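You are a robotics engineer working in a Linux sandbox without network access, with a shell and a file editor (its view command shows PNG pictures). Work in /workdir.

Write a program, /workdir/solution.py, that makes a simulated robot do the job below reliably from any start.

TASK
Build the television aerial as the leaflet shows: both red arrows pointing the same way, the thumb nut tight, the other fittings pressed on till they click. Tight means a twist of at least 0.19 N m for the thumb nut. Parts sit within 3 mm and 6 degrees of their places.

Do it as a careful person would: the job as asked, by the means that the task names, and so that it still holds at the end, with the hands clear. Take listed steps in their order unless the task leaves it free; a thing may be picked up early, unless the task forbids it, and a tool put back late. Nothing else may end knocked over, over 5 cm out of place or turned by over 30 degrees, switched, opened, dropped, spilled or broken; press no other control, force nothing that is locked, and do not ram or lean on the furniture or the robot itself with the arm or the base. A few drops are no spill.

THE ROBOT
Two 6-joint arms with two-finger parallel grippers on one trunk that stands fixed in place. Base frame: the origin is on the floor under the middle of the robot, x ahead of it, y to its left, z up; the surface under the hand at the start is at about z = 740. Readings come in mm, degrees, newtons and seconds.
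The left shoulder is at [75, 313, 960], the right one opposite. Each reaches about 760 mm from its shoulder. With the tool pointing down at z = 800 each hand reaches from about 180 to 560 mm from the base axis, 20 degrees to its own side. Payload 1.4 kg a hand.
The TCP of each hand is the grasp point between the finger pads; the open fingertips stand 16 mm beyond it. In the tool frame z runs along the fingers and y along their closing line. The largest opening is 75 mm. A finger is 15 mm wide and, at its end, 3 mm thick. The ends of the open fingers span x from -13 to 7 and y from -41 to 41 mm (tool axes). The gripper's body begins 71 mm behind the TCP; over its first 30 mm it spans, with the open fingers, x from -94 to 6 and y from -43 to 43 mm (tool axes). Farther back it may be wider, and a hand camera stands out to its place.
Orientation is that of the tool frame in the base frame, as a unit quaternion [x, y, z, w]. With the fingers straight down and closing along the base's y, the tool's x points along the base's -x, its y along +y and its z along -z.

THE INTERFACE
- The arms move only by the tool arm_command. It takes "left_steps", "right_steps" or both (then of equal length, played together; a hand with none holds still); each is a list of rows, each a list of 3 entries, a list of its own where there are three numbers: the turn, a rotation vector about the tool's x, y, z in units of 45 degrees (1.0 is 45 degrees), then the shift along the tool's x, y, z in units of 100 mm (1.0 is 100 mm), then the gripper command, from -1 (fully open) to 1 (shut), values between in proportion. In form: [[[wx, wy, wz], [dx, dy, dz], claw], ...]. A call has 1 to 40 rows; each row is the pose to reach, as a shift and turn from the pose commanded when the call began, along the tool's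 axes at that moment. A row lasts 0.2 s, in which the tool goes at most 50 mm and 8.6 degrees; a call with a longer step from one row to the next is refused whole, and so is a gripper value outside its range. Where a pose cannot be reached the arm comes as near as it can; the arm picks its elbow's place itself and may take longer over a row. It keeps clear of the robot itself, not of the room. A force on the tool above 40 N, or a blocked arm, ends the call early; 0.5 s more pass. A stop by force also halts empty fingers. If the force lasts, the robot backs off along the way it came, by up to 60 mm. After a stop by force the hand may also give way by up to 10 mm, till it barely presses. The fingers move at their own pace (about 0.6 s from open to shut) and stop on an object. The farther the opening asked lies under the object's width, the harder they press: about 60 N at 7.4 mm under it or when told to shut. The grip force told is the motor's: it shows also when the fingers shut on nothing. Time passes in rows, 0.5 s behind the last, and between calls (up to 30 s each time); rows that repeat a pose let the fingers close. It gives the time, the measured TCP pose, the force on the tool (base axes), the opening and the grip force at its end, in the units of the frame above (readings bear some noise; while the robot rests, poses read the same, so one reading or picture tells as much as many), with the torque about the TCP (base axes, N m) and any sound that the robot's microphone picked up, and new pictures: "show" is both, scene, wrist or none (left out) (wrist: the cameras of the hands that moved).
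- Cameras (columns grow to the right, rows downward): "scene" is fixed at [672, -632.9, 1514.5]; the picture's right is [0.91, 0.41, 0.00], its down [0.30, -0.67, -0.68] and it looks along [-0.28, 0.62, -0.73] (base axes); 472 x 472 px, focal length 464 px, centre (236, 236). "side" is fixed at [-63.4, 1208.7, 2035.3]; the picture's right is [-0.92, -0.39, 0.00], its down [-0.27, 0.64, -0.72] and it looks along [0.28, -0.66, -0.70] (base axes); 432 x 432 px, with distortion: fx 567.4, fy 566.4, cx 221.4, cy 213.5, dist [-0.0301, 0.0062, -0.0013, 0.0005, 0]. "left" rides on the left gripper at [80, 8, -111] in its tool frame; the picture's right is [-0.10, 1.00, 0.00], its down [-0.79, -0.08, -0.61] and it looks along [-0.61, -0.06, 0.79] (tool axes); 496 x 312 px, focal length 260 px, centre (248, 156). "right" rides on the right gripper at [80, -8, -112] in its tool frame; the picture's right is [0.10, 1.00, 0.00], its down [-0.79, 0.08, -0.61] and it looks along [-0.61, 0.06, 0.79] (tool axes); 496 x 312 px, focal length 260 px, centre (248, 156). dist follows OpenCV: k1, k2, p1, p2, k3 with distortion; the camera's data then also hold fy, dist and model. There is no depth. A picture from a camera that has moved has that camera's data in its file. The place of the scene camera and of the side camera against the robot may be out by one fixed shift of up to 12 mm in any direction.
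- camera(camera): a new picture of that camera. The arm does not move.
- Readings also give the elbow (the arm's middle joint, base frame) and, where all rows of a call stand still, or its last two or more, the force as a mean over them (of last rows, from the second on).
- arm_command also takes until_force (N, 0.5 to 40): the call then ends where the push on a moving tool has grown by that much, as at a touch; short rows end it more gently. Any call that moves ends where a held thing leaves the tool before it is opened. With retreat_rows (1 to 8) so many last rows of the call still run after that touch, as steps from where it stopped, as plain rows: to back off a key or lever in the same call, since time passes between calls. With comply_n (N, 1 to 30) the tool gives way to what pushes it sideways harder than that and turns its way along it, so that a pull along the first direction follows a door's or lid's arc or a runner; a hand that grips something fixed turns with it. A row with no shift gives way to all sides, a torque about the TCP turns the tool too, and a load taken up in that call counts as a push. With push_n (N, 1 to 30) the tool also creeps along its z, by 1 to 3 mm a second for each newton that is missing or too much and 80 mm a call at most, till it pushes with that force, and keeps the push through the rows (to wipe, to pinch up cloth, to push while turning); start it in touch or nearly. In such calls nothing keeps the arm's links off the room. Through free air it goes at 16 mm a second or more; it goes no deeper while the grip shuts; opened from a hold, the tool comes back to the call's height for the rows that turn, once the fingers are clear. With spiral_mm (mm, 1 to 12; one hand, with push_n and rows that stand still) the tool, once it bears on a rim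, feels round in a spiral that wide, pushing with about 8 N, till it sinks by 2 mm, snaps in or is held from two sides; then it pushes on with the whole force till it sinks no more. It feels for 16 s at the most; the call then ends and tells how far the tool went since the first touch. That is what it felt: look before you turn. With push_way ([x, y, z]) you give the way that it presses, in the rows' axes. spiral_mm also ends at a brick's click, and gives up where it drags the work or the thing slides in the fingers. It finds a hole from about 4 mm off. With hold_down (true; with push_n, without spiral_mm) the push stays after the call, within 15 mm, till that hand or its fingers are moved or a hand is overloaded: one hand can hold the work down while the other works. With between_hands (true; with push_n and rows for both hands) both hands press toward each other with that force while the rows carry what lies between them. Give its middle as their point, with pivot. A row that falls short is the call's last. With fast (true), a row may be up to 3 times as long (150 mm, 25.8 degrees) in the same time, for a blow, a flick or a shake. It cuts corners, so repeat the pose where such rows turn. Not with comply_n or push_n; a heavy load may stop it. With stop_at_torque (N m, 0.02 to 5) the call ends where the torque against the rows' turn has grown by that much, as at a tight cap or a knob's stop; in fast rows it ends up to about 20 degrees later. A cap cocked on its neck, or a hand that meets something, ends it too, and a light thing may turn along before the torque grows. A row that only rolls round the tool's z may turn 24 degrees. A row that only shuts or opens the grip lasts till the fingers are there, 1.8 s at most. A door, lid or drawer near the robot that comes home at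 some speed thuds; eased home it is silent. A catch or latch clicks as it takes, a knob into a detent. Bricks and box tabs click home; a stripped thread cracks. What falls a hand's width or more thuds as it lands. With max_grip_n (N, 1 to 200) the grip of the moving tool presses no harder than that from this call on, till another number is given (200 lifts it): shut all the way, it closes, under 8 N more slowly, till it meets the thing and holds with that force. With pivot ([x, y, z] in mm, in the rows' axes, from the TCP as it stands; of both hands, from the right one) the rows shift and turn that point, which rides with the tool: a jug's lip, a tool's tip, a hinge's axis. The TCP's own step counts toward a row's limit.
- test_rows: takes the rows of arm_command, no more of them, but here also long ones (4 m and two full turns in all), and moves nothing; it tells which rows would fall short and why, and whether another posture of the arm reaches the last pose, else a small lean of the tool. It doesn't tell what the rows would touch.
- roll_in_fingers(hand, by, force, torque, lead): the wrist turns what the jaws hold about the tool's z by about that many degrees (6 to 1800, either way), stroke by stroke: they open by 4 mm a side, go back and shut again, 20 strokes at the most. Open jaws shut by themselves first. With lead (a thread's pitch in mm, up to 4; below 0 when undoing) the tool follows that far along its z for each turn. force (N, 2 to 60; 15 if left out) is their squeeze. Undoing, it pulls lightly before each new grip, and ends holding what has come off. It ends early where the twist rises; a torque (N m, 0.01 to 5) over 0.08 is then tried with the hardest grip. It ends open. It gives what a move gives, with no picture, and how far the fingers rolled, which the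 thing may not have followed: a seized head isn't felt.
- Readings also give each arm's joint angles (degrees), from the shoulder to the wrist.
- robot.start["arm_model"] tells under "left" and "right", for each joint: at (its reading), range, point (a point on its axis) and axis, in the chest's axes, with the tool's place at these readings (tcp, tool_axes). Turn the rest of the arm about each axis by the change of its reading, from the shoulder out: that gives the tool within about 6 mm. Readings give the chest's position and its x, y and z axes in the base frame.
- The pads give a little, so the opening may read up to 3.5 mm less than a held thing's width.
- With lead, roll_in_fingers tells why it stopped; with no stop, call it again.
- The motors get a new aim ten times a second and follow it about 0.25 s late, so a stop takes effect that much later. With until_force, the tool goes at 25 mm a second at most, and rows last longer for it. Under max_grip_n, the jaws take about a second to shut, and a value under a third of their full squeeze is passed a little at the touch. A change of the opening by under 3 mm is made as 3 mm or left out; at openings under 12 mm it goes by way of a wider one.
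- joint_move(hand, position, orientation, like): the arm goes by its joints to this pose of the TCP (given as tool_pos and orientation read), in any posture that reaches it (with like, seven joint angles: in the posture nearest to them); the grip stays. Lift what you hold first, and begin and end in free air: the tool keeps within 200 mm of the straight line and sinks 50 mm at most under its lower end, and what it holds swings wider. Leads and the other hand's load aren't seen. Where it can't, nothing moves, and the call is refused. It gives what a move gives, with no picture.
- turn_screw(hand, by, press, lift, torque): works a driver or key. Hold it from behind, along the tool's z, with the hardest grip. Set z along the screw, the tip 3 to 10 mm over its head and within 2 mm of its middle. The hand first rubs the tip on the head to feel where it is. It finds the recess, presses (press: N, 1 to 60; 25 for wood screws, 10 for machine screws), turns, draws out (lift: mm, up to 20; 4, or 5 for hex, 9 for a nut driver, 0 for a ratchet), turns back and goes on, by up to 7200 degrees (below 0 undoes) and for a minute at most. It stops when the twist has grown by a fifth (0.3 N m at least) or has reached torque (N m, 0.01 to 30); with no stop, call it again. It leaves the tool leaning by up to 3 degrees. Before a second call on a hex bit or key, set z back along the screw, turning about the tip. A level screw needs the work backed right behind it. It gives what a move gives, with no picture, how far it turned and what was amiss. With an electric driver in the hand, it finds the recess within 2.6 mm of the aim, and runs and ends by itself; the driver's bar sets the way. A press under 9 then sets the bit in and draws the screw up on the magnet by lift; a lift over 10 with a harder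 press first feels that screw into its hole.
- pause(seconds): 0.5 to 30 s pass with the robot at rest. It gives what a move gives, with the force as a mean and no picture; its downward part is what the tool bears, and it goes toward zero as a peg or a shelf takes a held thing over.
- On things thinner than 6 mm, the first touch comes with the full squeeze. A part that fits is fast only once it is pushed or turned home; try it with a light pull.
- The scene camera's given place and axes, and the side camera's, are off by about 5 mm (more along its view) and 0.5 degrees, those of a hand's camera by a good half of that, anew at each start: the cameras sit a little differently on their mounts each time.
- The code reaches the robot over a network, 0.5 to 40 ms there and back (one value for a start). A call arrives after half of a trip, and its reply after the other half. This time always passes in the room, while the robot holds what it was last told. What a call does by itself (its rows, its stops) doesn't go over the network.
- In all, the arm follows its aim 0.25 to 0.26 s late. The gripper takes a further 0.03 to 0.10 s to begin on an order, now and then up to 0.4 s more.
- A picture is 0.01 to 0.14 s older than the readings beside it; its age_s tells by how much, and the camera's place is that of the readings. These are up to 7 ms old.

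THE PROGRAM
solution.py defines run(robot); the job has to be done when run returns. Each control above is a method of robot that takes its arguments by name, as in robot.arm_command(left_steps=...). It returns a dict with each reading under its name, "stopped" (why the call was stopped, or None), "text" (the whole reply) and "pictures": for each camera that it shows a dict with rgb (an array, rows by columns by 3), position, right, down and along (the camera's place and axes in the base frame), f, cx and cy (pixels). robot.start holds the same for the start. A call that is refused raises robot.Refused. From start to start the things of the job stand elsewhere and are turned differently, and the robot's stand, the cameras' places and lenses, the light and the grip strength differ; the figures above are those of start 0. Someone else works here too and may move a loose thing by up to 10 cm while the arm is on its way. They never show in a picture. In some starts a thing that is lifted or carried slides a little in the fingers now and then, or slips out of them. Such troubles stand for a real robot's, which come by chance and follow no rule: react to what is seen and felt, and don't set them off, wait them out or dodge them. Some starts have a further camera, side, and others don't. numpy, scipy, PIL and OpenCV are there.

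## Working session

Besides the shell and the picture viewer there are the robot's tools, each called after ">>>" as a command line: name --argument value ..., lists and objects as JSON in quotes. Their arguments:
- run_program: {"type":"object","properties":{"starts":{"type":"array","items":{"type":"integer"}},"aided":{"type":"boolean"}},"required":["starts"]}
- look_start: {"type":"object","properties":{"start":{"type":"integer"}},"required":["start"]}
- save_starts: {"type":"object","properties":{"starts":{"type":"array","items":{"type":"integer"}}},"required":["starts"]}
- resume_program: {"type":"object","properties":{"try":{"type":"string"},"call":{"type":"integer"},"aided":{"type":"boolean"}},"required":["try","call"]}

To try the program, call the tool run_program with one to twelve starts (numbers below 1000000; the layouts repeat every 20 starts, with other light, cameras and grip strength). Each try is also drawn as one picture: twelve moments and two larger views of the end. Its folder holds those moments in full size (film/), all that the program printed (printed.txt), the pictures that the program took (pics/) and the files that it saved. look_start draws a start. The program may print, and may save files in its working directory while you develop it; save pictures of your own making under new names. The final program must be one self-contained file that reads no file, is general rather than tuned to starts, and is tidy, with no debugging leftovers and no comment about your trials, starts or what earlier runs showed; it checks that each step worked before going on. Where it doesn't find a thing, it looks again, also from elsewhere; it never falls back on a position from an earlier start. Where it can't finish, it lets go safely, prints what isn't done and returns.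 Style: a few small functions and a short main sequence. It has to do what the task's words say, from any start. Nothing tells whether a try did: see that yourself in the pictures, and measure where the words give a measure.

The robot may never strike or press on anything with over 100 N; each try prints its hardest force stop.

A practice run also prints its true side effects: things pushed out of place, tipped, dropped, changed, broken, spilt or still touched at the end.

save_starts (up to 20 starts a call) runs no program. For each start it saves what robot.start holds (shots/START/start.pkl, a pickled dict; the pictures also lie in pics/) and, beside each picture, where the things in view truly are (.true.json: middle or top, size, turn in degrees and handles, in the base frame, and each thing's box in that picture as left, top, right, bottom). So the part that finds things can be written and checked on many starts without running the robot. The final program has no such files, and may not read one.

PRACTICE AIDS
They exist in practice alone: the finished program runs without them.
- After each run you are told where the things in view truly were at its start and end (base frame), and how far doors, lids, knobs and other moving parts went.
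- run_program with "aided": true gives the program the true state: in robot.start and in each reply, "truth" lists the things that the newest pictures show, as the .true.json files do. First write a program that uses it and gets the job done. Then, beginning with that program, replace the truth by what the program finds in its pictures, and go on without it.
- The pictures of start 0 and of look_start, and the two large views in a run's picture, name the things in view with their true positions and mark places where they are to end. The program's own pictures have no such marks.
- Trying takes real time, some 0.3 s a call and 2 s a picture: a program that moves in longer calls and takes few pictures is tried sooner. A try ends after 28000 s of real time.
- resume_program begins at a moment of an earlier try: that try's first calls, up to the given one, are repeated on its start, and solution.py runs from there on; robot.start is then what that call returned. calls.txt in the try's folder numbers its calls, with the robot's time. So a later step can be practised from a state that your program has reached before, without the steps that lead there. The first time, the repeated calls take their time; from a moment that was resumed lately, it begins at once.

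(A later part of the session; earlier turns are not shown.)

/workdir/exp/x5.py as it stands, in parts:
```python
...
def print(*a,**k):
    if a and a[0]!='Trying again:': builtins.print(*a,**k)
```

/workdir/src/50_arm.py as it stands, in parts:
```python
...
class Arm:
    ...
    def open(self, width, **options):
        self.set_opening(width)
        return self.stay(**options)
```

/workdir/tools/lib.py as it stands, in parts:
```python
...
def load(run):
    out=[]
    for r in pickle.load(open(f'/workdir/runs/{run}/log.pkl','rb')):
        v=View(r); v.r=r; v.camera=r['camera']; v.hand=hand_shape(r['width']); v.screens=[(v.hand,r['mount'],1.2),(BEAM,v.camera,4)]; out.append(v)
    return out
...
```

>>> run_program --starts '[100,101,102,103,104,105,106,107,108,109]'

```text
start 100: the program ran to its end; ended at 1392 s after 658 calls; force stops 0; side effects: none; picture: runs/054_start100/film.png
truly, at the start (base frame, mm): aerial foot middle [468.0, -45.0, 759.0], turned -29.0 degrees; aerial boom middle [320.0, 57.0, 749.0], turned -90.0 degrees; thick washer middle [374.0, -211.0, 750.0], turned -1.0 degrees; aerial mast middle [418.0, -199.0, 815.0], turned -92.0 degrees; gain knob middle [351.0, -394.0, 753.0], turned -172.0 degrees; thumb nut middle [415.0, -264.0, 755.0], turned -33.0 degrees; reflector grid middle [589.0, -286.0, 797.0], turned -2.0 degrees; loop dipole middle [509.0, -283.0, 760.0], turned -2.0 degrees; dipole lid middle [389.0, -318.0, 754.0], turned 106.0 degrees; director rod middle [396.0, 374.0, 760.0], turned 2.0 degrees; director rod middle [522.0, 379.0, 760.0], turned 2.0 degrees; director rod middle [354.0, 372.0, 760.0], turned 2.0 degrees; director rod middle [477.0, 336.0, 755.0], turned 4.0 degrees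; director rod middle [312.0, 370.0, 760.0], turned 2.0 degrees; director rod middle [438.0, 376.0, 760.0], turned 2.0 degrees; director rod middle [595.0, 420.0, 751.0], turned 4.0 degrees
truly, at the end (base frame, mm): aerial foot middle [438.0, 34.0, 759.0], turned 65.0 degrees; aerial boom middle [439.0, 37.0, 867.0], turned 62.0 degrees; thick washer middle [438.0, 34.0, 872.0], turned 26.0 degrees; aerial mast middle [438.0, 34.0, 815.0], turned 65.0 degrees; gain knob middle [425.0, -29.0, 776.0], turned -107.0 degrees; thumb nut middle [438.0, 34.0, 882.0], turned -80.0 degrees; reflector grid middle [355.0, -124.0, 919.0], turned 62.0 degrees; loop dipole middle [378.0, -79.0, 882.0], turned -118.0 degrees; dipole lid middle [378.0, -79.0, 897.0], turned -117.0 degrees; director rod middle [400.0, -39.0, 882.0], turned -117.0 degrees; director rod middle [416.0, -7.0, 882.0], turned 63.0 degrees; director rod middle [459.0, 75.0, 882.0], turned -117.0 degrees; director rod middle [475.0, 106.0, 882.0], turned 63.0 degrees; director rod middle [491.0, 137.0, 882.0], turned -117.0 degrees; director rod middle [508.0, 168.0, 882.0], turned -118.0 degrees; director rod middle [524.0, 199.0, 882.0], turned 63.0 degrees
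The aerial is built.

start 101: the program ran to its end; ended at 1248 s after 607 calls; force stops 0; side effects: none; picture: runs/054_start101/film.png
truly, at the start (base frame, mm): aerial foot middle [505.0, 102.0, 759.0], turned 85.0 degrees; aerial boom middle [358.0, 111.0, 749.0], turned -83.0 degrees; thick washer middle [379.0, -173.0, 750.0], turned 90.0 degrees; aerial mast middle [439.0, -143.0, 815.0], turned -90.0 degrees; gain knob middle [369.0, -130.0, 756.0], turned -44.0 degrees; thumb nut middle [379.0, -233.0, 755.0], turned 90.0 degrees; reflector grid middle [614.0, -224.0, 797.0], turned 0.0 degrees; loop dipole middle [534.0, -224.0, 760.0], turned 0.0 degrees; dipole lid middle [449.0, -263.0, 754.0], turned 0.0 degrees; director rod middle [449.0, 437.0, 755.0], turned 180.0 degrees; director rod middle [573.0, 455.0, 760.0], turned 0.0 degrees; director rod middle [405.0, 456.0, 760.0], turned 0.0 degrees; director rod middle [531.0, 455.0, 760.0], turned 0.0 degrees; director rod middle [363.0, 456.0, 760.0], turned 0.0 degrees; director rod middle [489.0, 456.0, 760.0], turned 0.0 degrees; director rod middle [653.0, 455.0, 748.0], turned -50.0 degrees
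truly, at the end (base frame, mm): aerial foot middle [497.0, 30.0, 759.0], turned 80.0 degrees; aerial boom middle [498.0, 32.0, 868.0], turned 79.0 degrees; thick washer middle [497.0, 30.0, 873.0], turned 110.0 degrees; aerial mast middle [497.0, 30.0, 815.0], turned -101.0 degrees; gain knob middle [501.0, -34.0, 776.0], turned 114.0 degrees; thumb nut middle [497.0, 30.0, 882.0], turned -176.0 degrees; reflector grid middle [464.0, -145.0, 919.0], turned 78.0 degrees; loop dipole middle [473.0, -96.0, 882.0], turned 79.0 degrees; dipole lid middle [473.0, -96.0, 897.0], turned 79.0 degrees; director rod middle [482.0, -51.0, 882.0], turned -101.0 degrees; director rod middle [488.0, -16.0, 882.0], turned -101.0 degrees; director rod middle [506.0, 75.0, 882.0], turned -101.0 degrees; director rod middle [512.0, 109.0, 882.0], turned -101.0 degrees; director rod middle [519.0, 143.0, 882.0], turned -101.0 degrees; director rod middle [525.0, 178.0, 882.0], turned -100.0 degrees; director rod middle [532.0, 212.0, 882.0], turned 79.0 degrees
The aerial is built.

start 102: the program ran to its end; ended at 1219 s after 592 calls; force stops 0; side effects: none; picture: runs/054_start102/film.png
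truly, at the start (base frame, mm): aerial foot middle [509.0, 52.0, 759.0], turned -76.0 degrees; aerial boom middle [321.0, 117.0, 749.0], turned -91.0 degrees; thick washer middle [336.0, -275.0, 750.0], turned 162.0 degrees; aerial mast middle [385.0, -140.0, 815.0], turned -91.0 degrees; gain knob middle [423.0, -345.0, 748.0], turned -151.0 degrees; thumb nut middle [369.0, -200.0, 755.0], turned -33.0 degrees; reflector grid middle [559.0, -222.0, 797.0], turned -1.0 degrees; loop dipole middle [479.0, -221.0, 760.0], turned -1.0 degrees; dipole lid middle [394.0, -260.0, 754.0], turned -1.0 degrees; director rod middle [401.0, 425.0, 760.0], turned 2.0 degrees; director rod middle [527.0, 428.0, 760.0], turned 2.0 degrees; director rod middle [359.0, 424.0, 760.0], turned 2.0 degrees; director rod middle [480.0, 442.0, 755.0], turned 24.0 degrees; director rod middle [317.0, 422.0, 760.0], turned 2.0 degrees; director rod middle [443.0, 426.0, 760.0], turned 2.0 degrees; director rod middle [574.0, 381.0, 755.0], turned 166.0 degrees
truly, at the end (base frame, mm): aerial foot middle [448.0, 71.0, 759.0], turned 66.0 degrees; aerial boom middle [449.0, 73.0, 867.0], turned 64.0 degrees; thick washer middle [448.0, 71.0, 872.0], turned 161.0 degrees; aerial mast middle [448.0, 71.0, 815.0], turned 67.0 degrees; gain knob middle [437.0, 8.0, 776.0], turned -127.0 degrees; thumb nut middle [448.0, 71.0, 882.0], turned -45.0 degrees; reflector grid middle [369.0, -89.0, 919.0], turned 64.0 degrees; loop dipole middle [391.0, -44.0, 882.0], turned -116.0 degrees; dipole lid middle [391.0, -44.0, 897.0], turned 64.0 degrees; director rod middle [412.0, -3.0, 882.0], turned -116.0 degrees; director rod middle [428.0, 29.0, 882.0], turned -116.0 degrees; director rod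 middle [468.0, 112.0, 882.0], turned -116.0 degrees; director rod middle [484.0, 143.0, 882.0], turned -116.0 degrees; director rod middle [499.0, 175.0, 882.0], turned -116.0 degrees; director rod middle [515.0, 206.0, 882.0], turned -116.0 degrees; director rod middle [530.0, 238.0, 882.0], turned 65.0 degrees
The aerial is built.

start 103: the program ran to its end; ended at 1283 s after 555 calls; force stops 0; side effects: none; picture: runs/054_start103/film.png
truly, at the start (base frame, mm): aerial foot middle [379.0, -1.0, 759.0], turned 125.0 degrees; aerial boom middle [214.0, -3.0, 749.0], turned -93.0 degrees; thick washer middle [220.0, -278.0, 750.0], turned 90.0 degrees; aerial mast middle [280.0, -248.0, 815.0], turned -90.0 degrees; gain knob middle [324.0, -226.0, 756.0], turned 103.0 degrees; thumb nut middle [220.0, -338.0, 755.0], turned 90.0 degrees; reflector grid middle [455.0, -328.0, 797.0], turned 0.0 degrees; loop dipole middle [375.0, -328.0, 760.0], turned 0.0 degrees; dipole lid middle [314.0, -319.0, 754.0], turned 106.0 degrees; director rod middle [297.0, 343.0, 760.0], turned -6.0 degrees; director rod middle [422.0, 330.0, 760.0], turned -6.0 degrees; director rod middle [257.0, 300.0, 755.0], turned 170.0 degrees; director rod middle [380.0, 334.0, 760.0], turned -6.0 degrees; director rod middle [213.0, 351.0, 760.0], turned -6.0 degrees; director rod middle [339.0, 338.0, 760.0], turned -6.0 degrees; director rod middle [464.0, 325.0, 760.0], turned -6.0 degrees
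truly, at the end (base frame, mm): aerial foot middle [366.0, -5.0, 759.0], turned 55.0 degrees; aerial boom middle [368.0, -3.0, 867.0], turned 51.0 degrees; thick washer middle [365.0, -5.0, 872.0], turned -162.0 degrees; aerial mast middle [366.0, -5.0, 815.0], turned 54.0 degrees; gain knob middle [342.0, -64.0, 776.0], turned 37.0 degrees; thumb nut middle [366.0, -5.0, 882.0], turned -70.0 degrees; reflector grid middle [253.0, -144.0, 919.0], turned 51.0 degrees; loop dipole middle [285.0, -105.0, 882.0], turned 51.0 degrees; dipole lid middle [285.0, -105.0, 897.0], turned -129.0 degrees; director rod middle [314.0, -69.0, 882.0], turned -129.0 degrees; director rod middle [337.0, -41.0, 882.0], turned 51.0 degrees; director rod middle [395.0, 30.0, 882.0], turned 52.0 degrees; director rod middle [417.0, 58.0, 882.0], turned -128.0 degrees; director rod middle [439.0, 85.0, 882.0], turned -129.0 degrees; director rod middle [461.0, 112.0, 882.0], turned -129.0 degrees; director rod middle [483.0, 139.0, 882.0], turned 51.0 degrees
The aerial is built.

start 104: the program ran to its end; ended at 1264 s after 558 calls; force stops 0; side effects: none; picture: runs/054_start104/film.png
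truly, at the start (base frame, mm): aerial foot middle [387.0, 46.0, 759.0], turned -133.0 degrees; aerial boom middle [222.0, 107.0, 749.0], turned -89.0 degrees; thick washer middle [220.0, -178.0, 750.0], turned 90.0 degrees; aerial mast middle [280.0, -148.0, 815.0], turned -90.0 degrees; gain knob middle [208.0, -356.0, 748.0], turned -52.0 degrees; thumb nut middle [220.0, -238.0, 755.0], turned 90.0 degrees; reflector grid middle [455.0, -228.0, 797.0], turned 0.0 degrees; loop dipole middle [375.0, -228.0, 760.0], turned 0.0 degrees; dipole lid middle [322.0, -190.0, 754.0], turned 177.0 degrees; director rod middle [306.0, 474.0, 755.0], turned 6.0 degrees; director rod middle [426.0, 413.0, 760.0], turned -2.0 degrees; director rod middle [263.0, 461.0, 755.0], turned 173.0 degrees; director rod middle [374.0, 401.0, 755.0], turned -6.0 degrees; director rod middle [216.0, 422.0, 760.0], turned -2.0 degrees; director rod middle [342.0, 417.0, 760.0], turned -2.0 degrees; director rod middle [500.0, 420.0, 747.0], turned 14.0 degrees
truly, at the end (base frame, mm): aerial foot middle [364.0, 73.0, 759.0], turned 42.0 degrees; aerial boom middle [367.0, 74.0, 868.0], turned 43.0 degrees; thick washer middle [365.0, 73.0, 873.0], turned -137.0 degrees; aerial mast middle [364.0, 72.0, 815.0], turned 43.0 degrees; gain knob middle [329.0, 20.0, 776.0], turned -53.0 degrees; thumb nut middle [364.0, 72.0, 882.0], turned -45.0 degrees; reflector grid middle [234.0, -49.0, 919.0], turned 43.0 degrees; loop dipole middle [271.0, -15.0, 882.0], turned 43.0 degrees; dipole lid middle [271.0, -15.0, 897.0], turned -137.0 degrees; director rod middle [304.0, 16.0, 882.0], turned 43.0 degrees; director rod middle [331.0, 41.0, 882.0], turned -137.0 degrees; director rod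 middle [398.0, 104.0, 882.0], turned 43.0 degrees; director rod middle [424.0, 127.0, 882.0], turned -137.0 degrees; director rod middle [449.0, 151.0, 882.0], turned -136.0 degrees; director rod middle [475.0, 175.0, 882.0], turned -137.0 degrees; director rod middle [501.0, 199.0, 882.0], turned -137.0 degrees
The aerial is built.

start 105: the program ran to its end; ended at 1187 s after 583 calls; force stops 0; side effects: none; picture: runs/054_start105/film.png
truly, at the start (base frame, mm): aerial foot middle [456.0, -41.0, 759.0], turned -52.0 degrees; aerial boom middle [267.0, 8.0, 749.0], turned -87.0 degrees; thick washer middle [334.0, -392.0, 750.0], turned 133.0 degrees; aerial mast middle [330.0, -248.0, 815.0], turned -90.0 degrees; gain knob middle [254.0, -211.0, 753.0], turned -2.0 degrees; thumb nut middle [270.0, -338.0, 755.0], turned 90.0 degrees; reflector grid middle [505.0, -328.0, 797.0], turned 0.0 degrees; loop dipole middle [420.0, -296.0, 760.0], turned 165.0 degrees; dipole lid middle [325.0, -322.0, 754.0], turned 171.0 degrees; director rod middle [354.0, 327.0, 760.0], turned -5.0 degrees; director rod middle [480.0, 316.0, 760.0], turned -5.0 degrees; director rod middle [313.0, 331.0, 760.0], turned -5.0 degrees; director rod middle [438.0, 320.0, 760.0], turned -5.0 degrees; director rod middle [232.0, 367.0, 747.0], turned -3.0 degrees; director rod middle [396.0, 323.0, 760.0], turned -5.0 degrees; director rod middle [540.0, 338.0, 755.0], turned -4.0 degrees
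truly, at the end (base frame, mm): aerial foot middle [418.0, -25.0, 759.0], turned 66.0 degrees; aerial boom middle [419.0, -22.0, 868.0], turned 66.0 degrees; thick washer middle [418.0, -25.0, 873.0], turned 80.0 degrees; aerial mast middle [418.0, -25.0, 815.0], turned 66.0 degrees; gain knob middle [406.0, -87.0, 776.0], turned -13.0 degrees; thumb nut middle [418.0, -25.0, 882.0], turned 133.0 degrees; reflector grid middle [344.0, -187.0, 919.0], turned -114.0 degrees; loop dipole middle [365.0, -142.0, 882.0], turned 65.0 degrees; dipole lid middle [365.0, -142.0, 897.0], turned -115.0 degrees; director rod middle [384.0, -100.0, 882.0], turned -114.0 degrees; director rod middle [399.0, -67.0, 882.0], turned 66.0 degrees; director rod middle [436.0, 17.0, 882.0], turned -114.0 degrees; director rod middle [451.0, 49.0, 882.0], turned -114.0 degrees; director rod middle [465.0, 81.0, 882.0], turned -114.0 degrees; director rod middle [480.0, 113.0, 882.0], turned -115.0 degrees; director rod middle [494.0, 145.0, 882.0], turned 66.0 degrees
The aerial is built.

start 106: the program ran to its end; ended at 1220 s after 586 calls; force stops 0; side effects: none; picture: runs/054_start106/film.png
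truly, at the start (base frame, mm): aerial foot middle [452.0, 180.0, 759.0], turned 176.0 degrees; aerial boom middle [264.0, 116.0, 749.0], turned -86.0 degrees; thick washer middle [286.0, -168.0, 750.0], turned 89.0 degrees; aerial mast middle [346.0, -139.0, 815.0], turned -91.0 degrees; gain knob middle [340.0, -351.0, 752.0], turned 90.0 degrees; thumb nut middle [284.0, -228.0, 755.0], turned 89.0 degrees; reflector grid middle [520.0, -223.0, 797.0], turned -1.0 degrees; loop dipole middle [440.0, -221.0, 760.0], turned -1.0 degrees; dipole lid middle [376.0, -234.0, 754.0], turned -124.0 degrees; director rod middle [335.0, 429.0, 760.0], turned 1.0 degrees; director rod middle [461.0, 432.0, 760.0], turned 1.0 degrees; director rod middle [293.0, 428.0, 760.0], turned 1.0 degrees; director rod middle [419.0, 431.0, 760.0], turned 1.0 degrees; director rod middle [251.0, 427.0, 760.0], turned 1.0 degrees; director rod middle [377.0, 430.0, 760.0], turned 1.0 degrees; director rod middle [535.0, 502.0, 751.0], turned -27.0 degrees
truly, at the end (base frame, mm): aerial foot middle [417.0, 42.0, 759.0], turned 66.0 degrees; aerial boom middle [418.0, 45.0, 868.0], turned 66.0 degrees; thick washer middle [417.0, 43.0, 873.0], turned -40.0 degrees; aerial mast middle [417.0, 42.0, 815.0], turned 67.0 degrees; gain knob middle [405.0, -20.0, 776.0], turned -74.0 degrees; thumb nut middle [417.0, 42.0, 882.0], turned -109.0 degrees; reflector grid middle [345.0, -121.0, 919.0], turned 67.0 degrees; loop dipole middle [365.0, -75.0, 882.0], turned -114.0 degrees; dipole lid middle [365.0, -75.0, 897.0], turned -113.0 degrees; director rod middle [384.0, -33.0, 882.0], turned -114.0 degrees; director rod middle [398.0, 0.0, 882.0], turned -113.0 degrees; director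 rod middle [435.0, 85.0, 882.0], turned -113.0 degrees; director rod middle [449.0, 117.0, 882.0], turned -113.0 degrees; director rod middle [463.0, 149.0, 882.0], turned -114.0 degrees; director rod middle [477.0, 181.0, 882.0], turned -114.0 degrees; director rod middle [491.0, 213.0, 882.0], turned 67.0 degrees
The aerial is built.

start 107: the program ran to its end; ended at 1844 s after 824 calls; force stops 0; side effects: none; picture: runs/054_start107/film.png
truly, at the start (base frame, mm): aerial foot middle [487.0, 31.0, 759.0], turned 67.0 degrees; aerial boom middle [321.0, -43.0, 749.0], turned -89.0 degrees; thick washer middle [345.0, -400.0, 750.0], turned 76.0 degrees; aerial mast middle [380.0, -298.0, 815.0], turned -90.0 degrees; gain knob middle [270.0, -463.0, 752.0], turned 94.0 degrees; thumb nut middle [409.0, -346.0, 755.0], turned -14.0 degrees; reflector grid middle [555.0, -378.0, 797.0], turned 0.0 degrees; loop dipole middle [467.0, -420.0, 760.0], turned 176.0 degrees; dipole lid middle [397.0, -442.0, 754.0], turned 10.0 degrees; director rod middle [394.0, 297.0, 760.0], turned -8.0 degrees; director rod middle [519.0, 280.0, 760.0], turned -8.0 degrees; director rod middle [362.0, 349.0, 755.0], turned 178.0 degrees; director rod middle [477.0, 286.0, 760.0], turned -8.0 degrees; director rod middle [289.0, 334.0, 753.0], turned 172.0 degrees; director rod middle [435.0, 291.0, 760.0], turned -8.0 degrees; director rod middle [611.0, 360.0, 747.0], turned -141.0 degrees
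truly, at the end (base frame, mm): aerial foot middle [429.0, 26.0, 759.0], turned 103.0 degrees; aerial boom middle [428.0, 29.0, 868.0], turned 103.0 degrees; thick washer middle [429.0, 26.0, 873.0], turned -102.0 degrees; aerial mast middle [429.0, 26.0, 815.0], turned -78.0 degrees; gain knob middle [457.0, -31.0, 776.0], turned 85.0 degrees; thumb nut middle [429.0, 26.0, 882.0], turned 178.0 degrees; reflector grid middle [468.0, -147.0, 919.0], turned 102.0 degrees; loop dipole middle [457.0, -99.0, 882.0], turned -77.0 degrees; dipole lid middle [457.0, -99.0, 897.0], turned 102.0 degrees; director rod middle [447.0, -54.0, 882.0], turned -77.0 degrees; director rod middle [439.0, -19.0, 882.0], turned -77.0 degrees; director rod middle [419.0, 71.0, 882.0], turned 102.0 degrees; director rod middle [411.0, 105.0, 882.0], turned 102.0 degrees; director rod middle [403.0, 139.0, 882.0], turned 104.0 degrees; director rod middle [395.0, 173.0, 882.0], turned -79.0 degrees; director rod middle [388.0, 208.0, 882.0], turned 103.0 degrees
Trying again: the green isn't where it was
Trying again: the white isn't where it was
The aerial is built.

start 108: the program ran to its end; ended at 1274 s after 561 calls; force stops 1, the hardest at 40 N; side effects: none; picture: runs/054_start108/film.png
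truly, at the start (base frame, mm): aerial foot middle [359.0, 86.0, 759.0], turned 57.0 degrees; aerial boom middle [209.0, 40.0, 749.0], turned 87.0 degrees; thick washer middle [276.0, -338.0, 750.0], turned 105.0 degrees; aerial mast middle [280.0, -198.0, 815.0], turned -90.0 degrees; gain knob middle [181.0, -364.0, 752.0], turned -156.0 degrees; thumb nut middle [220.0, -288.0, 755.0], turned 90.0 degrees; reflector grid middle [455.0, -278.0, 797.0], turned 0.0 degrees; loop dipole middle [375.0, -278.0, 760.0], turned 0.0 degrees; dipole lid middle [311.0, -267.0, 754.0], turned -135.0 degrees; director rod middle [273.0, 350.0, 760.0], turned 2.0 degrees; director rod middle [399.0, 355.0, 760.0], turned 2.0 degrees; director rod middle [231.0, 349.0, 760.0], turned 2.0 degrees; director rod middle [357.0, 353.0, 760.0], turned 2.0 degrees; director rod middle [189.0, 347.0, 760.0], turned 2.0 degrees; director rod middle [315.0, 352.0, 760.0], turned 2.0 degrees; director rod middle [469.0, 405.0, 751.0], turned 2.0 degrees
truly, at the end (base frame, mm): aerial foot middle [307.0, 53.0, 759.0], turned 92.0 degrees; aerial boom middle [307.0, 56.0, 868.0], turned 92.0 degrees; thick washer middle [307.0, 53.0, 873.0], turned -178.0 degrees; aerial mast middle [307.0, 53.0, 815.0], turned 92.0 degrees; gain knob middle [324.0, -8.0, 776.0], turned 64.0 degrees; thumb nut middle [307.0, 53.0, 882.0], turned 166.0 degrees; reflector grid middle [314.0, -125.0, 919.0], turned -87.0 degrees; loop dipole middle [312.0, -75.0, 882.0], turned -88.0 degrees; dipole lid middle [312.0, -75.0, 897.0], turned -87.0 degrees; director rod middle [310.0, -29.0, 882.0], turned 92.0 degrees; director rod middle [309.0, 7.0, 882.0], turned 92.0 degrees; director rod middle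 [305.0, 99.0, 882.0], turned -87.0 degrees; director rod middle [303.0, 134.0, 882.0], turned -88.0 degrees; director rod middle [302.0, 169.0, 882.0], turned 92.0 degrees; director rod middle [301.0, 204.0, 882.0], turned 93.0 degrees; director rod middle [299.0, 239.0, 882.0], turned 93.0 degrees
Trying again: the fingers have missed the boom
Trying again: the white has slipped
The aerial is built.

start 109: the program ran to its end; ended at 1468 s after 653 calls; force stops 0; side effects: none; picture: runs/054_start109/film.png
truly, at the start (base frame, mm): aerial foot middle [389.0, 62.0, 759.0], turned 48.0 degrees; aerial boom middle [223.0, 26.0, 749.0], turned -94.0 degrees; thick washer middle [315.0, -284.0, 750.0], turned 101.0 degrees; aerial mast middle [288.0, -243.0, 815.0], turned -89.0 degrees; gain knob middle [197.0, -447.0, 748.0], turned 7.0 degrees; thumb nut middle [255.0, -306.0, 755.0], turned 127.0 degrees; reflector grid middle [464.0, -321.0, 797.0], turned 1.0 degrees; loop dipole middle [384.0, -322.0, 760.0], turned 1.0 degrees; dipole lid middle [307.0, -386.0, 754.0], turned 107.0 degrees; director rod middle [296.0, 341.0, 760.0], turned -3.0 degrees; director rod middle [491.0, 325.0, 752.0], turned -4.0 degrees; director rod middle [255.0, 343.0, 760.0], turned -3.0 degrees; director rod middle [380.0, 337.0, 760.0], turned -3.0 degrees; director rod middle [206.0, 383.0, 755.0], turned 44.0 degrees; director rod middle [425.0, 353.0, 755.0], turned 169.0 degrees; director rod middle [464.0, 332.0, 760.0], turned -3.0 degrees
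truly, at the end (base frame, mm): aerial foot middle [363.0, -14.0, 759.0], turned 55.0 degrees; aerial boom middle [365.0, -12.0, 868.0], turned 55.0 degrees; thick washer middle [363.0, -14.0, 873.0], turned -68.0 degrees; aerial mast middle [363.0, -14.0, 815.0], turned -125.0 degrees; gain knob middle [340.0, -73.0, 776.0], turned -54.0 degrees; thumb nut middle [363.0, -14.0, 882.0], turned 84.0 degrees; reflector grid middle [260.0, -159.0, 919.0], turned 54.0 degrees; loop dipole middle [289.0, -118.0, 882.0], turned 55.0 degrees; dipole lid middle [289.0, -118.0, 897.0], turned -125.0 degrees; director rod middle [316.0, -81.0, 882.0], turned -125.0 degrees; director rod middle [337.0, -52.0, 882.0], turned 55.0 degrees; director rod middle [390.0, 23.0, 882.0], turned -125.0 degrees; director rod middle [411.0, 52.0, 882.0], turned -125.0 degrees; director rod middle [431.0, 80.0, 882.0], turned -125.0 degrees; director rod middle [451.0, 109.0, 882.0], turned 54.0 degrees; director rod middle [471.0, 137.0, 882.0], turned -124.0 degrees
Trying again: the knob has slipped
The aerial is built.
```

View /workdir/runs/054_start103/film.png

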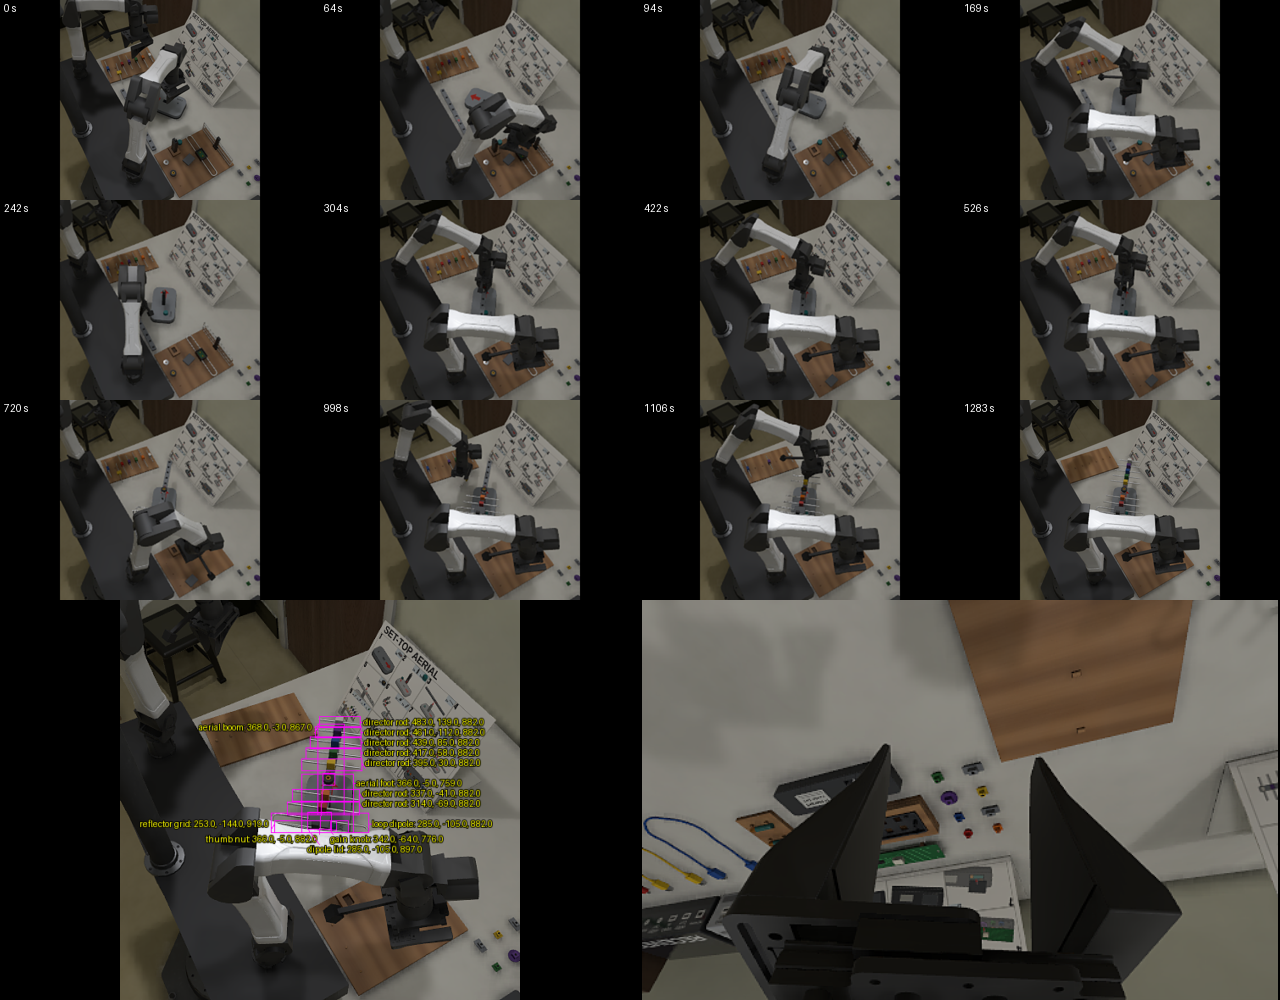

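```bash
cd /workdir && ls runs/054_start103 runs/054_start103/film; cat > /tmp/by.py <<'E'
import pickle,glob,sys,numpy as np
for d in sorted(glob.glob('/workdir/runs/04[567]_*')):
    try: L=pickle.load(open(d+'/log.pkl','rb'))
    except Exception: continue
    out=[];last=None
    for r in L:
        t=r['truth']
        if all(k in t for k in('boom','mast')) and 860<t['boom']['centre'][2]<870:
            n=t.get('nut',{}).get('centre',[0,0,0])[2]
            s='%+d/%d%s'%((t['boom']['yaw']-t['mast']['yaw']+90)%180-90,t['boom']['centre'][2]-800,'n%d'%(n-880) if 879<n<890 else '')
            if s!=last: out.append(s)
            last=s
    print(d[-11:],' '.join(out)[:230])
E
python /tmp/by.py
```

```text
runs/054_start103:
calls.txt
film
film.png
pics
printed.txt
solution.py

runs/054_start103/film:
00_0s.png
01_64s.png
02_94s.png
03_169s.png
04_242s.png
05_304s.png
06_422s.png
07_526s.png
08_720s.png
09_998s.png
10_1106s.png
11_1283s.png
045_start24 +0/68 +0/68n8 +0/68n7 +0/68n6 +0/68n5 +0/68n4 +0/68n3 +0/68n2 +0/68n8 +0/68n2
045_start29 +0/68 +0/68n8 +0/68n7 +0/68n6 +0/68n5 +0/68n4 +0/68n3 +0/68n2
045_start30 -1/68 -1/68n8 -1/68n7 -1/68n6 -1/68n5 -1/68n4 -1/68n3 -1/68n2 -1/68n8 -1/68n2
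045_start31 +0/68 +0/68n8 +0/68n7 +0/68n6 +0/68n5 +0/68n4 +0/68n3 +0/68n2 -1/68n2 +0/68n8 -1/68n2 +0/68n2 -1/68n2
045_start36 -1/68 -1/68n8 -1/68n7 -1/68n6 -1/68n5 -1/68n4 -1/68n3 -1/68n2 -1/68n8 +0/68n2 -1/68n2
045_start38 +1/68 +1/68n8 +1/68n7 +1/68n6 +1/68n5 +1/68n4 +1/68n3 +0/68n2 +1/68n8 +0/68n2
045_start39 +1/68 +0/68n8 +0/68n7 +0/68n6 +0/68n5 +0/68n4 +0/68n3 +0/68n2 +0/68n8 +0/68n2
045_start43 +0/68 +0/68n8 +0/68n7 +0/68n6 +0/68n5 +0/68n4 +0/68n3 +0/68n2 +0/68n8 +0/68n2
046_start40 +0/68 +0/68n8 +0/68n7 +0/68n6 +0/68n5 +0/68n4 +0/68n3 +0/68n2 +0/68n8 +0/68n2
046_start41 +0/68 +0/68n8 +0/68n7 +0/68n6 +0/68n5 +0/68n4 +0/68n3 +0/68n2 +0/68n8 +0/68n2
046_start42 +0/68 +0/68n8 +0/68n7 +0/68n6 +0/68n5 +0/68n4 +0/68n3 +0/68n2 +0/68n8 -4/67n2 -3/67n2 -2/67n2 -3/67n2 -2/67n2
046_start45 +1/68 +0/68n8 +0/68n7 +0/68n6 +0/68n5 +0/68n4 +0/68n3 +0/68n2 +0/68n8 +1/68n2 +0/68n2
046_start46 +0/68 +0/68n8 +0/68n7 +0/68n6 +0/68n5 +0/68n4 +0/68n3 +0/68n2 +0/68n8 +0/68n2
046_start47 +0/68 +0/68n8 +0/68n7 +0/68n6 +0/68n5 +0/68n4 +0/68n3 +0/68n2
046_start48 +0/68 +0/68n8 +0/68n7 +0/68n6 +0/68n5 +0/68n4 +0/68n3 +0/68n2 +0/68n8 +0/68n2
046_start54 +0/68 +0/68n8 +0/68n7 +0/68n6 +0/68n5 +0/68n4 +0/68n3 +0/68n2 +0/68n8 +0/68n2
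047_start49 +0/68 +0/68n8 +0/68n7 +0/68n6 +0/68n5 +0/68n4 +0/68n3 +0/68n2
047_start50 +0/68 +0/68n8 +0/68n7 +0/68n6 +0/68n5 +0/68n4 +0/68n3 +0/68n2 +0/68n8 +0/68n2
047_start52 -1/68 -1/68n8 -1/68n7 -1/68n6 -1/68n5 -1/68n4 -1/68n3 -1/68n2 -1/68n8 -1/68n2
047_start53 +0/68 -3/68 -2/68 -1/68 -2/68 -3/68 +0/68 -1/68 +0/68 +1/68 +0/68 +1/68 +0/68 -1/68 +0/68 -1/68 -2/68 +0/68 -1/68 +0/68 -2/68 -1/68 -2/68 +0/68 -1/68 -2/68 -3/68 +0/68 -1/68 -2/68 -1/68 -2/68 -1/68 +0/68 -1/68 +0/68 +1/68 -1/68 -2
047_start55 +0/68 -2/68 -1/68 -3/68 -2/68 +0/68 -1/68 -2/68 +0/68 -1/68 +0/68 +1/68 +0/68 -1/68 +0/68 -1/68 +0/68 -1/68 +0/68 -1/68 +0/68 +1/68 +0/68 +1/68 +0/68 +1/68 +0/68 -1/68 -2/68 -3/68 +0/68 -1/68 +1/68 -2/68 +0/68 -1/68 +0/68 -1/68 -2
047_start57 +0/68 +0/68n8 +0/68n7 +0/68n6 +0/68n5 +0/68n4 +0/68n3 +0/68n2 +0/68n8 +0/68n2
047_start62 -1/68 -1/68n8 -1/68n7 -1/68n6 -1/68n5 -1/68n4 -1/68n3 -1/68n2 -3/67n2 -5/67n2 -4/67n2
```

```bash
cd /workdir && python - <<'E'
import pickle,numpy as np
np.set_printoptions(precision=2,suppress=True,linewidth=200)
for d in ('046_start42','047_start62'):
    L=pickle.load(open('/workdir/runs/%s/log.pkl'%d,'rb')); prev=None
    for i,r in enumerate(L):
        t=r['truth']
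        if 'boom' in t and 860<t['boom']['centre'][2]<870:
            if t['boom']['centre'][2]==867:
                for q in (prev,r): print(d,q['t'],{k:(q['truth'][k]['centre'],q['truth'][k]['yaw'],q['truth'][k]['tilt']) for k in('foot','mast','boom','nut','washer') if k in q['truth']})
                break
            prev=r
E
grep -n "twist" runs/046_start42/log.txt | tail -8 | cut -c1-170;  grep -n "twist" runs/047_start62/log.txt | tail -8 | cut -c1-170; grep -n "twist" runs/046_start45/log.txt | tail -8 | cut -c1-170
```

```text
046_start42 360.1 {'foot': ([450.0, 61.0, 759.0], 66.0, 0), 'mast': ([450.0, 61.0, 815.0], 65.0, 0), 'boom': ([451.0, 63.0, 868.0], 65.0, 0), 'nut': ([450.0, 61.0, 888.0], -63.0, 0), 'washer': ([449.0, 61.0, 873.0], 168.0, 0)}
046_start42 620.0 {'foot': ([450.0, 61.0, 759.0], 66.0, 0), 'mast': ([450.0, 61.0, 815.0], 65.0, 0), 'boom': ([451.0, 64.0, 867.0], 61.0, 0), 'nut': ([450.0, 61.0, 882.0], -54.0, 0), 'washer': ([450.0, 61.0, 872.0], 160.0, 0)}
047_start62 854.0 {'foot': ([424.0, 24.0, 759.0], 76.0, 0), 'mast': ([424.0, 24.0, 815.0], 77.0, 0), 'boom': ([424.0, 27.0, 868.0], 76.0, 0), 'nut': ([424.0, 24.0, 882.0], -61.0, 0), 'washer': ([423.0, 23.0, 873.0], -164.0, 0)}
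047_start62 879.5 {'foot': ([424.0, 24.0, 759.0], 76.0, 0), 'mast': ([424.0, 24.0, 815.0], 77.0, 0), 'boom': ([424.0, 26.0, 867.0], 74.0, 0), 'nut': ([424.0, 24.0, 882.0], 153.0, 0), 'washer': ([424.0, 23.0, 872.0], -169.0, 0)}
168: 599.8   twist 228 228 -2.1 [ 0.24 -0.33  0.29] [ 2.4 -3.5  2.5] T(450 61 882 y-26 t0 z875)
169: 600.7   twist 224 224 -2.1 [ 0.21 -0.49  0.27] [-0.4 -1.7  1.3] T(450 61 882 y-30 t0 z875)
170: 601.6   twist 220 220 -2.1 [ 0.17 -0.5   0.28] [-1.8 -0.6  1.1] T(450 61 882 y-34 t0 z875)
171: 602.6   twist 216 216 -2.1 [ 0.17 -0.48  0.29] [-2.  -1.2  0.5] T(450 61 882 y-38 t0 z875)
172: 603.5   twist 212 212 -2.1 [ 0.12 -0.52  0.27] [ 0.4 -1.5  1.4] T(450 61 882 y-42 t0 z875)
173: 604.5   twist 208 208 -2.1 [ 0.2  -0.4   0.29] [-1.  -0.9  1.6] T(450 61 882 y-46 t0 z875)
174: 605.4   twist 204 204 -2.1 [ 0.14 -0.51  0.31] [-2.6 -0.8 -0.1] T(450 61 882 y-50 t0 z875)
175: 606.3   twist 200 200 -2.2 [ 0.13 -0.09  0.36] [ 0.6 -2.   2.1] T(450 61 882 y-53 t0 z875)
216: 872.7   twist 168 168 -1.8 [ 0.03 -0.3   0.21] [-1.3  0.6 -0.2] T(424 24 882 y153 t0 z875)
218: 883.2   twist 313 306 -1.6 [0.04 0.   0.22] [ 3.1 -3.9 -0.7] T(424 24 882 y140 t0 z875)
219: 884.1   twist 302 302 -1.6 [-0.08 -0.27  0.12] [-1.8 -0.2 -1.3] T(424 24 882 y136 t0 z875)
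220: 885.3   twist 295 288 -1.6 [0.12 0.01 0.38] [ 1.4 -1.9 -0.6] T(424 24 882 y124 t0 z875)
221: 886.2   twist 284 284 -1.6 [ 0.01 -0.19  0.2 ] [-0.2 -2.1 -0.1] T(424 24 882 y119 t0 z875)
222: 887.1   twist 280 280 -1.6 [-0.02 -0.08  0.14] [-3.4  1.8 -0.9] T(424 24 882 y115 t0 z875)
223: 888.0   twist 276 276 -1.6 [0.08 0.   0.17] [-3.7  1.6 -2.7] T(424 24 882 y111 t0 z875)
224: 889.0   twist 272 272 -1.7 [ 0.17 -0.09  0.45] [ 1.5 -1.3  0.5] T(424 24 882 y110 t0 z875)
143: 554.9   twist 216 216 -1.8 [ 0.21 -0.31  0.23] [ 0.3 -1.1  0.3] T(408 38 882 y-56 t0 z875)
144: 555.8   twist 212 212 -1.8 [ 0.15 -0.3   0.23] [-0.7 -0.6  0.7] T(408 38 882 y-60 t0 z875)
145: 556.8   twist 208 208 -1.8 [ 0.16 -0.23  0.27] [-0.3 -1.5  0.9] T(408 38 882 y-62 t0 z875)
146: 557.7   twist 204 204 -1.8 [ 0.14 -0.33  0.21] [-0.2 -0.9  1.1] T(408 38 882 y-63 t0 z875)
147: 558.7   twist 200 200 -1.8 [ 0.13 -0.28  0.27] [ 0.  -0.1  0.8] T(408 38 882 y-63 t0 z875)
148: 559.6   twist 196 196 -1.8 [ 0.14 -0.45  0.34] [-1.6  0.1 -0.4] T(408 38 882 y-65 t0 z875)
149: 560.6   twist 192 192 -1.9 [ 0.1  -0.37  0.33] [-1.2 -1.2  0.7] T(408 38 882 y-69 t0 z875)
150: 561.5   twist 188 188 -1.9 [ 0.01 -0.47  0.39] [-1.1  0.  -0.5] T(408 38 882 y-73 t0 z875)
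```

```bash
cd /workdir && ls && cat mk && wc -l solution.py && cat src/86_nut.py
```

```text
exp
lg
mk
par
pics
rp
runs
seg
shots
solution.py
src
start0
tools
v
#!/bin/bash
# mk [exp]: builds solution.py
cd /workdir
if [ -n "$1" ]; then cat src/[1-8]*.py exp/common.py $(for e in "$@"; do echo exp/$e.py; done) > solution.py; else cat src/*.py > solution.py; fi
python -c "import ast;ast.parse(open('solution.py').read())"
2455 solution.py


# ---------------------------------------------------------------- the thumb nut

PITCH = 1.0
TWIST = .26
PROOF = .2
STEP = 8


def stroke(world, arm, nut, ways):
    """The widest turn, clockwise from above, that a hand has room for on the nut.
    Gives its merit, the way to hold the nut, and the turns of the nut along it."""
    seat, boxes, yaws = world.where(nut.base) @ nut.seat, world.obstacles(arm, [nut]), np.arange(360, -360, -STEP)
    turned, best = seat @ np.array([turn(Z, yaw) for yaw in yaws]), (0, None, None)
    for grip, width, _ in ways:
        Q, over = arm.solve(turned @ grip), arm.solve(shift(nut.depth * Z) @ turned @ grip @ shift(-BACK_OFF * Z))
        good = (arm.leeway(Q) > 6) & (arm.leeway(over) > 4) & (np.abs(np.diff(Q, axis=0, prepend=Q[:1])).max(1) < 30)
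        good[good] = [world.room(arm, q, hand_bodies(width, 12)[REST_OF_HAND], boxes) > 6 for q in Q[good]]
        run = 0
        for k, ok in enumerate(good):
            run = (run + 1) * ok
            merit = (run - 1) * (1 - abs(grip[0, 2]) * .8)
            if merit > best[0]:
                best = (merit, (grip, width), yaws[k + 1 - run:k + 1])
    return best


def twist(world, arm, grip, yaws, level, **options):
    """Turns the hand round the mast's screw, with the nut's grip at a height."""
    nut = world.parts['nut']
    axis = world.where(nut.base) @ nut.seat @ shift(level * Z)
    arm.follow(arm.solve(np.array([axis @ turn(Z, yaw) @ grip for yaw in [*yaws, yaws[-1]]])), **options)


def turning(start, end):
    return np.linspace(start, end, int(abs(end - start) / (STEP + .1)) + 2)[1:]


def start_nut(world, nut, leg):
    """Sets the held nut on the screw and turns it till the thread has taken it."""
    arm = leg.arm
    yaws = stroke(world, arm, nut, [(leg.grip, leg.width, 0)])[2]
    if yaws is None:
        yaws = yaw_of(inv(world.where(nut.base)) @ leg.target) + np.array([STEP, 0, -STEP])
    yaws = yaws[max(0, len(yaws) // 2 - 5):][:11]
    arrive(world, nut, nut.seat @ turn(Z, yaws[0]))
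    for k in range(6):
        rim = nut.seat @ shift(apply(turn(Z, 90 * k), 1.5 * X) * (k > 1) + nut.depth * Z) @ turn(Z, yaws[0])
        if k:
            hover(world, nut, rim @ shift(3 * Z))
        carry_to(world, nut, rim @ shift(-6 * Z), 1.2, free=False)
        twist(world, arm, inv(nut.pose), yaws, nut.depth - 6, free=False)
        arm.relax()
        world.jostle(.2, .2)
        if holds_fast(nut):
            break
        twist(world, arm, inv(nut.pose), yaws[::-1], nut.depth + 6)
    else:
        raise Trouble("the thread doesn't take the nut")
    let_go(world, arm, leg.openings[1], nut.seat @ shift(0, 0, nut.depth - 1.2), spread(.4, .4, 1, .7, .7, 1), nut.base)
    if not confirm(world, nut):
        raise Astray(nut)


def turn_nut(world, arm, grip, yaws):
    """Makes one stroke with the nut, in ever smaller steps as it comes down and bears.
    Tells whether it is tight, and where the hand stands."""
    nut = world.parts['nut']
    level, yaw, felt, proof = height(world, nut), yaws[0], 0, 0
    while yaw > yaws[-1] and proof < PROOF:
        last, yaw = yaw, max(yaws[-1], yaw - (4 if felt > TWIST / 2 else max(14, (level - 1) * 360 / PITCH)))
        level -= (last - yaw) / 360 * PITCH
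        twist(world, arm, grip, turning(last, yaw), level - 1.5, free=False)
        felt = arm.torque[2]
        proof += max(0, felt - TWIST)
    arm.relax()
    nut.pose = nut.seat @ shift(0, 0, max(0, level))
    world.loosen(nut, spread(.1, .1, .2, 0, 0, 0))
    world.jostle(.3, 4 if felt > TWIST else .2)
    return proof >= PROOF, yaw


def tighten(world, nut):
    """Runs the nut down stroke by stroke till it is tight."""
    (merit, way, yaws), arm = max(((stroke(world, arm, nut, nut.ways[:5]), arm) for arm in world.arms), key=lambda s: s[0][0])
    if merit < 2:
        raise Trouble('no hand has room to turn the nut')
    grip, opening = way[0], way[1] + 12
    grasp(world, arm, nut, turn(Z, yaws[0] - yaw_of(nut.pose)) @ grip, way[1], opening)
    for _ in range(int(2 * nut.depth / PITCH * 360 / np.ptp(yaws))):
        tight, yaw = turn_nut(world, arm, grip, yaws)
        arm.open(opening)
        if tight:
            arm.line(arm.tool @ shift(-BACK_OFF * Z), 8, free=False, show=True)
            if not confirm(world, nut) or height(world, nut) > 2:
                raise Trouble("the nut has stuck before it was down")
            return
        twist(world, arm, grip, turning(yaw, yaws[0]), height(world, nut), show=True)
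        see(world, arm, *nut.lineage()[::-1])
        arm.line(world.where(nut.base) @ nut.seat @ shift(0, 0, height(world, nut)) @ turn(Z, yaws[0]) @ grip, 3)
        arm.open(0)
    raise Trouble("the nut doesn't get tight")
```

```bash
cd /workdir && ls runs | tail -15 && diff -r src exp/bak/src_054 && echo same
```

```text
049_start53
050_start52
051_start53
052_start53
053_start55
054_start100
054_start101
054_start102
054_start103
054_start104
054_start105
054_start106
054_start107
054_start108
054_start109
same
```

```bash
cd /workdir && ls runs/054_start100 runs/046_start42 && cat tools/clicks.py && tail -5 runs/054_start100/calls.txt && grep -il crack runs/*/calls.txt runs/*/printed.txt runs/*/log.txt 2>/dev/null | head
```

```text
runs/046_start42:
calls.txt
film
film.png
log.pkl
log.txt
pics
printed.txt
solution.py
state_1053.5.pkl
state_106.5.pkl
state_1207.5.pkl
state_1252.1.pkl
state_1295.8.pkl
state_1385.9.pkl
state_176.5.pkl
state_219.1.pkl
state_272.6.pkl
state_31.6.pkl
state_310.0.pkl
state_620.0.pkl
state_717.9.pkl
state_779.4.pkl
state_829.6.pkl
state_897.7.pkl
state_953.4.pkl
tape.pkl

runs/054_start100:
calls.txt
film
film.png
pics
printed.txt
solution.py
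import sys,glob,re,collections
R=collections.defaultdict(list)
for d in sorted(sum((glob.glob('/workdir/runs/%s*/log.txt'%p) for p in sys.argv[1:]),[])):
    cur=None
    for l in open(d):
        w=l.split()
        if len(w)>2 and w[1]=='plan': cur=w[2] if w[2] in 'mast knob dipole reflector lid white'.split() else 'rod'
        if 'snap' in l: R[cur].append(round(float(re.findall(r'\[([^\]]*)\]',l)[-1].split()[2])))
        if 'pressed False' in l and cur!='rod' and 0: R[cur].append(-1)
for k,v in R.items(): print(k,sorted(v))
654 1384.7 s arm_command
655 1387.9 s arm_command
656 1389.2 s arm_command
657 1390.6 s arm_command
658 1391.7 s arm_command
```

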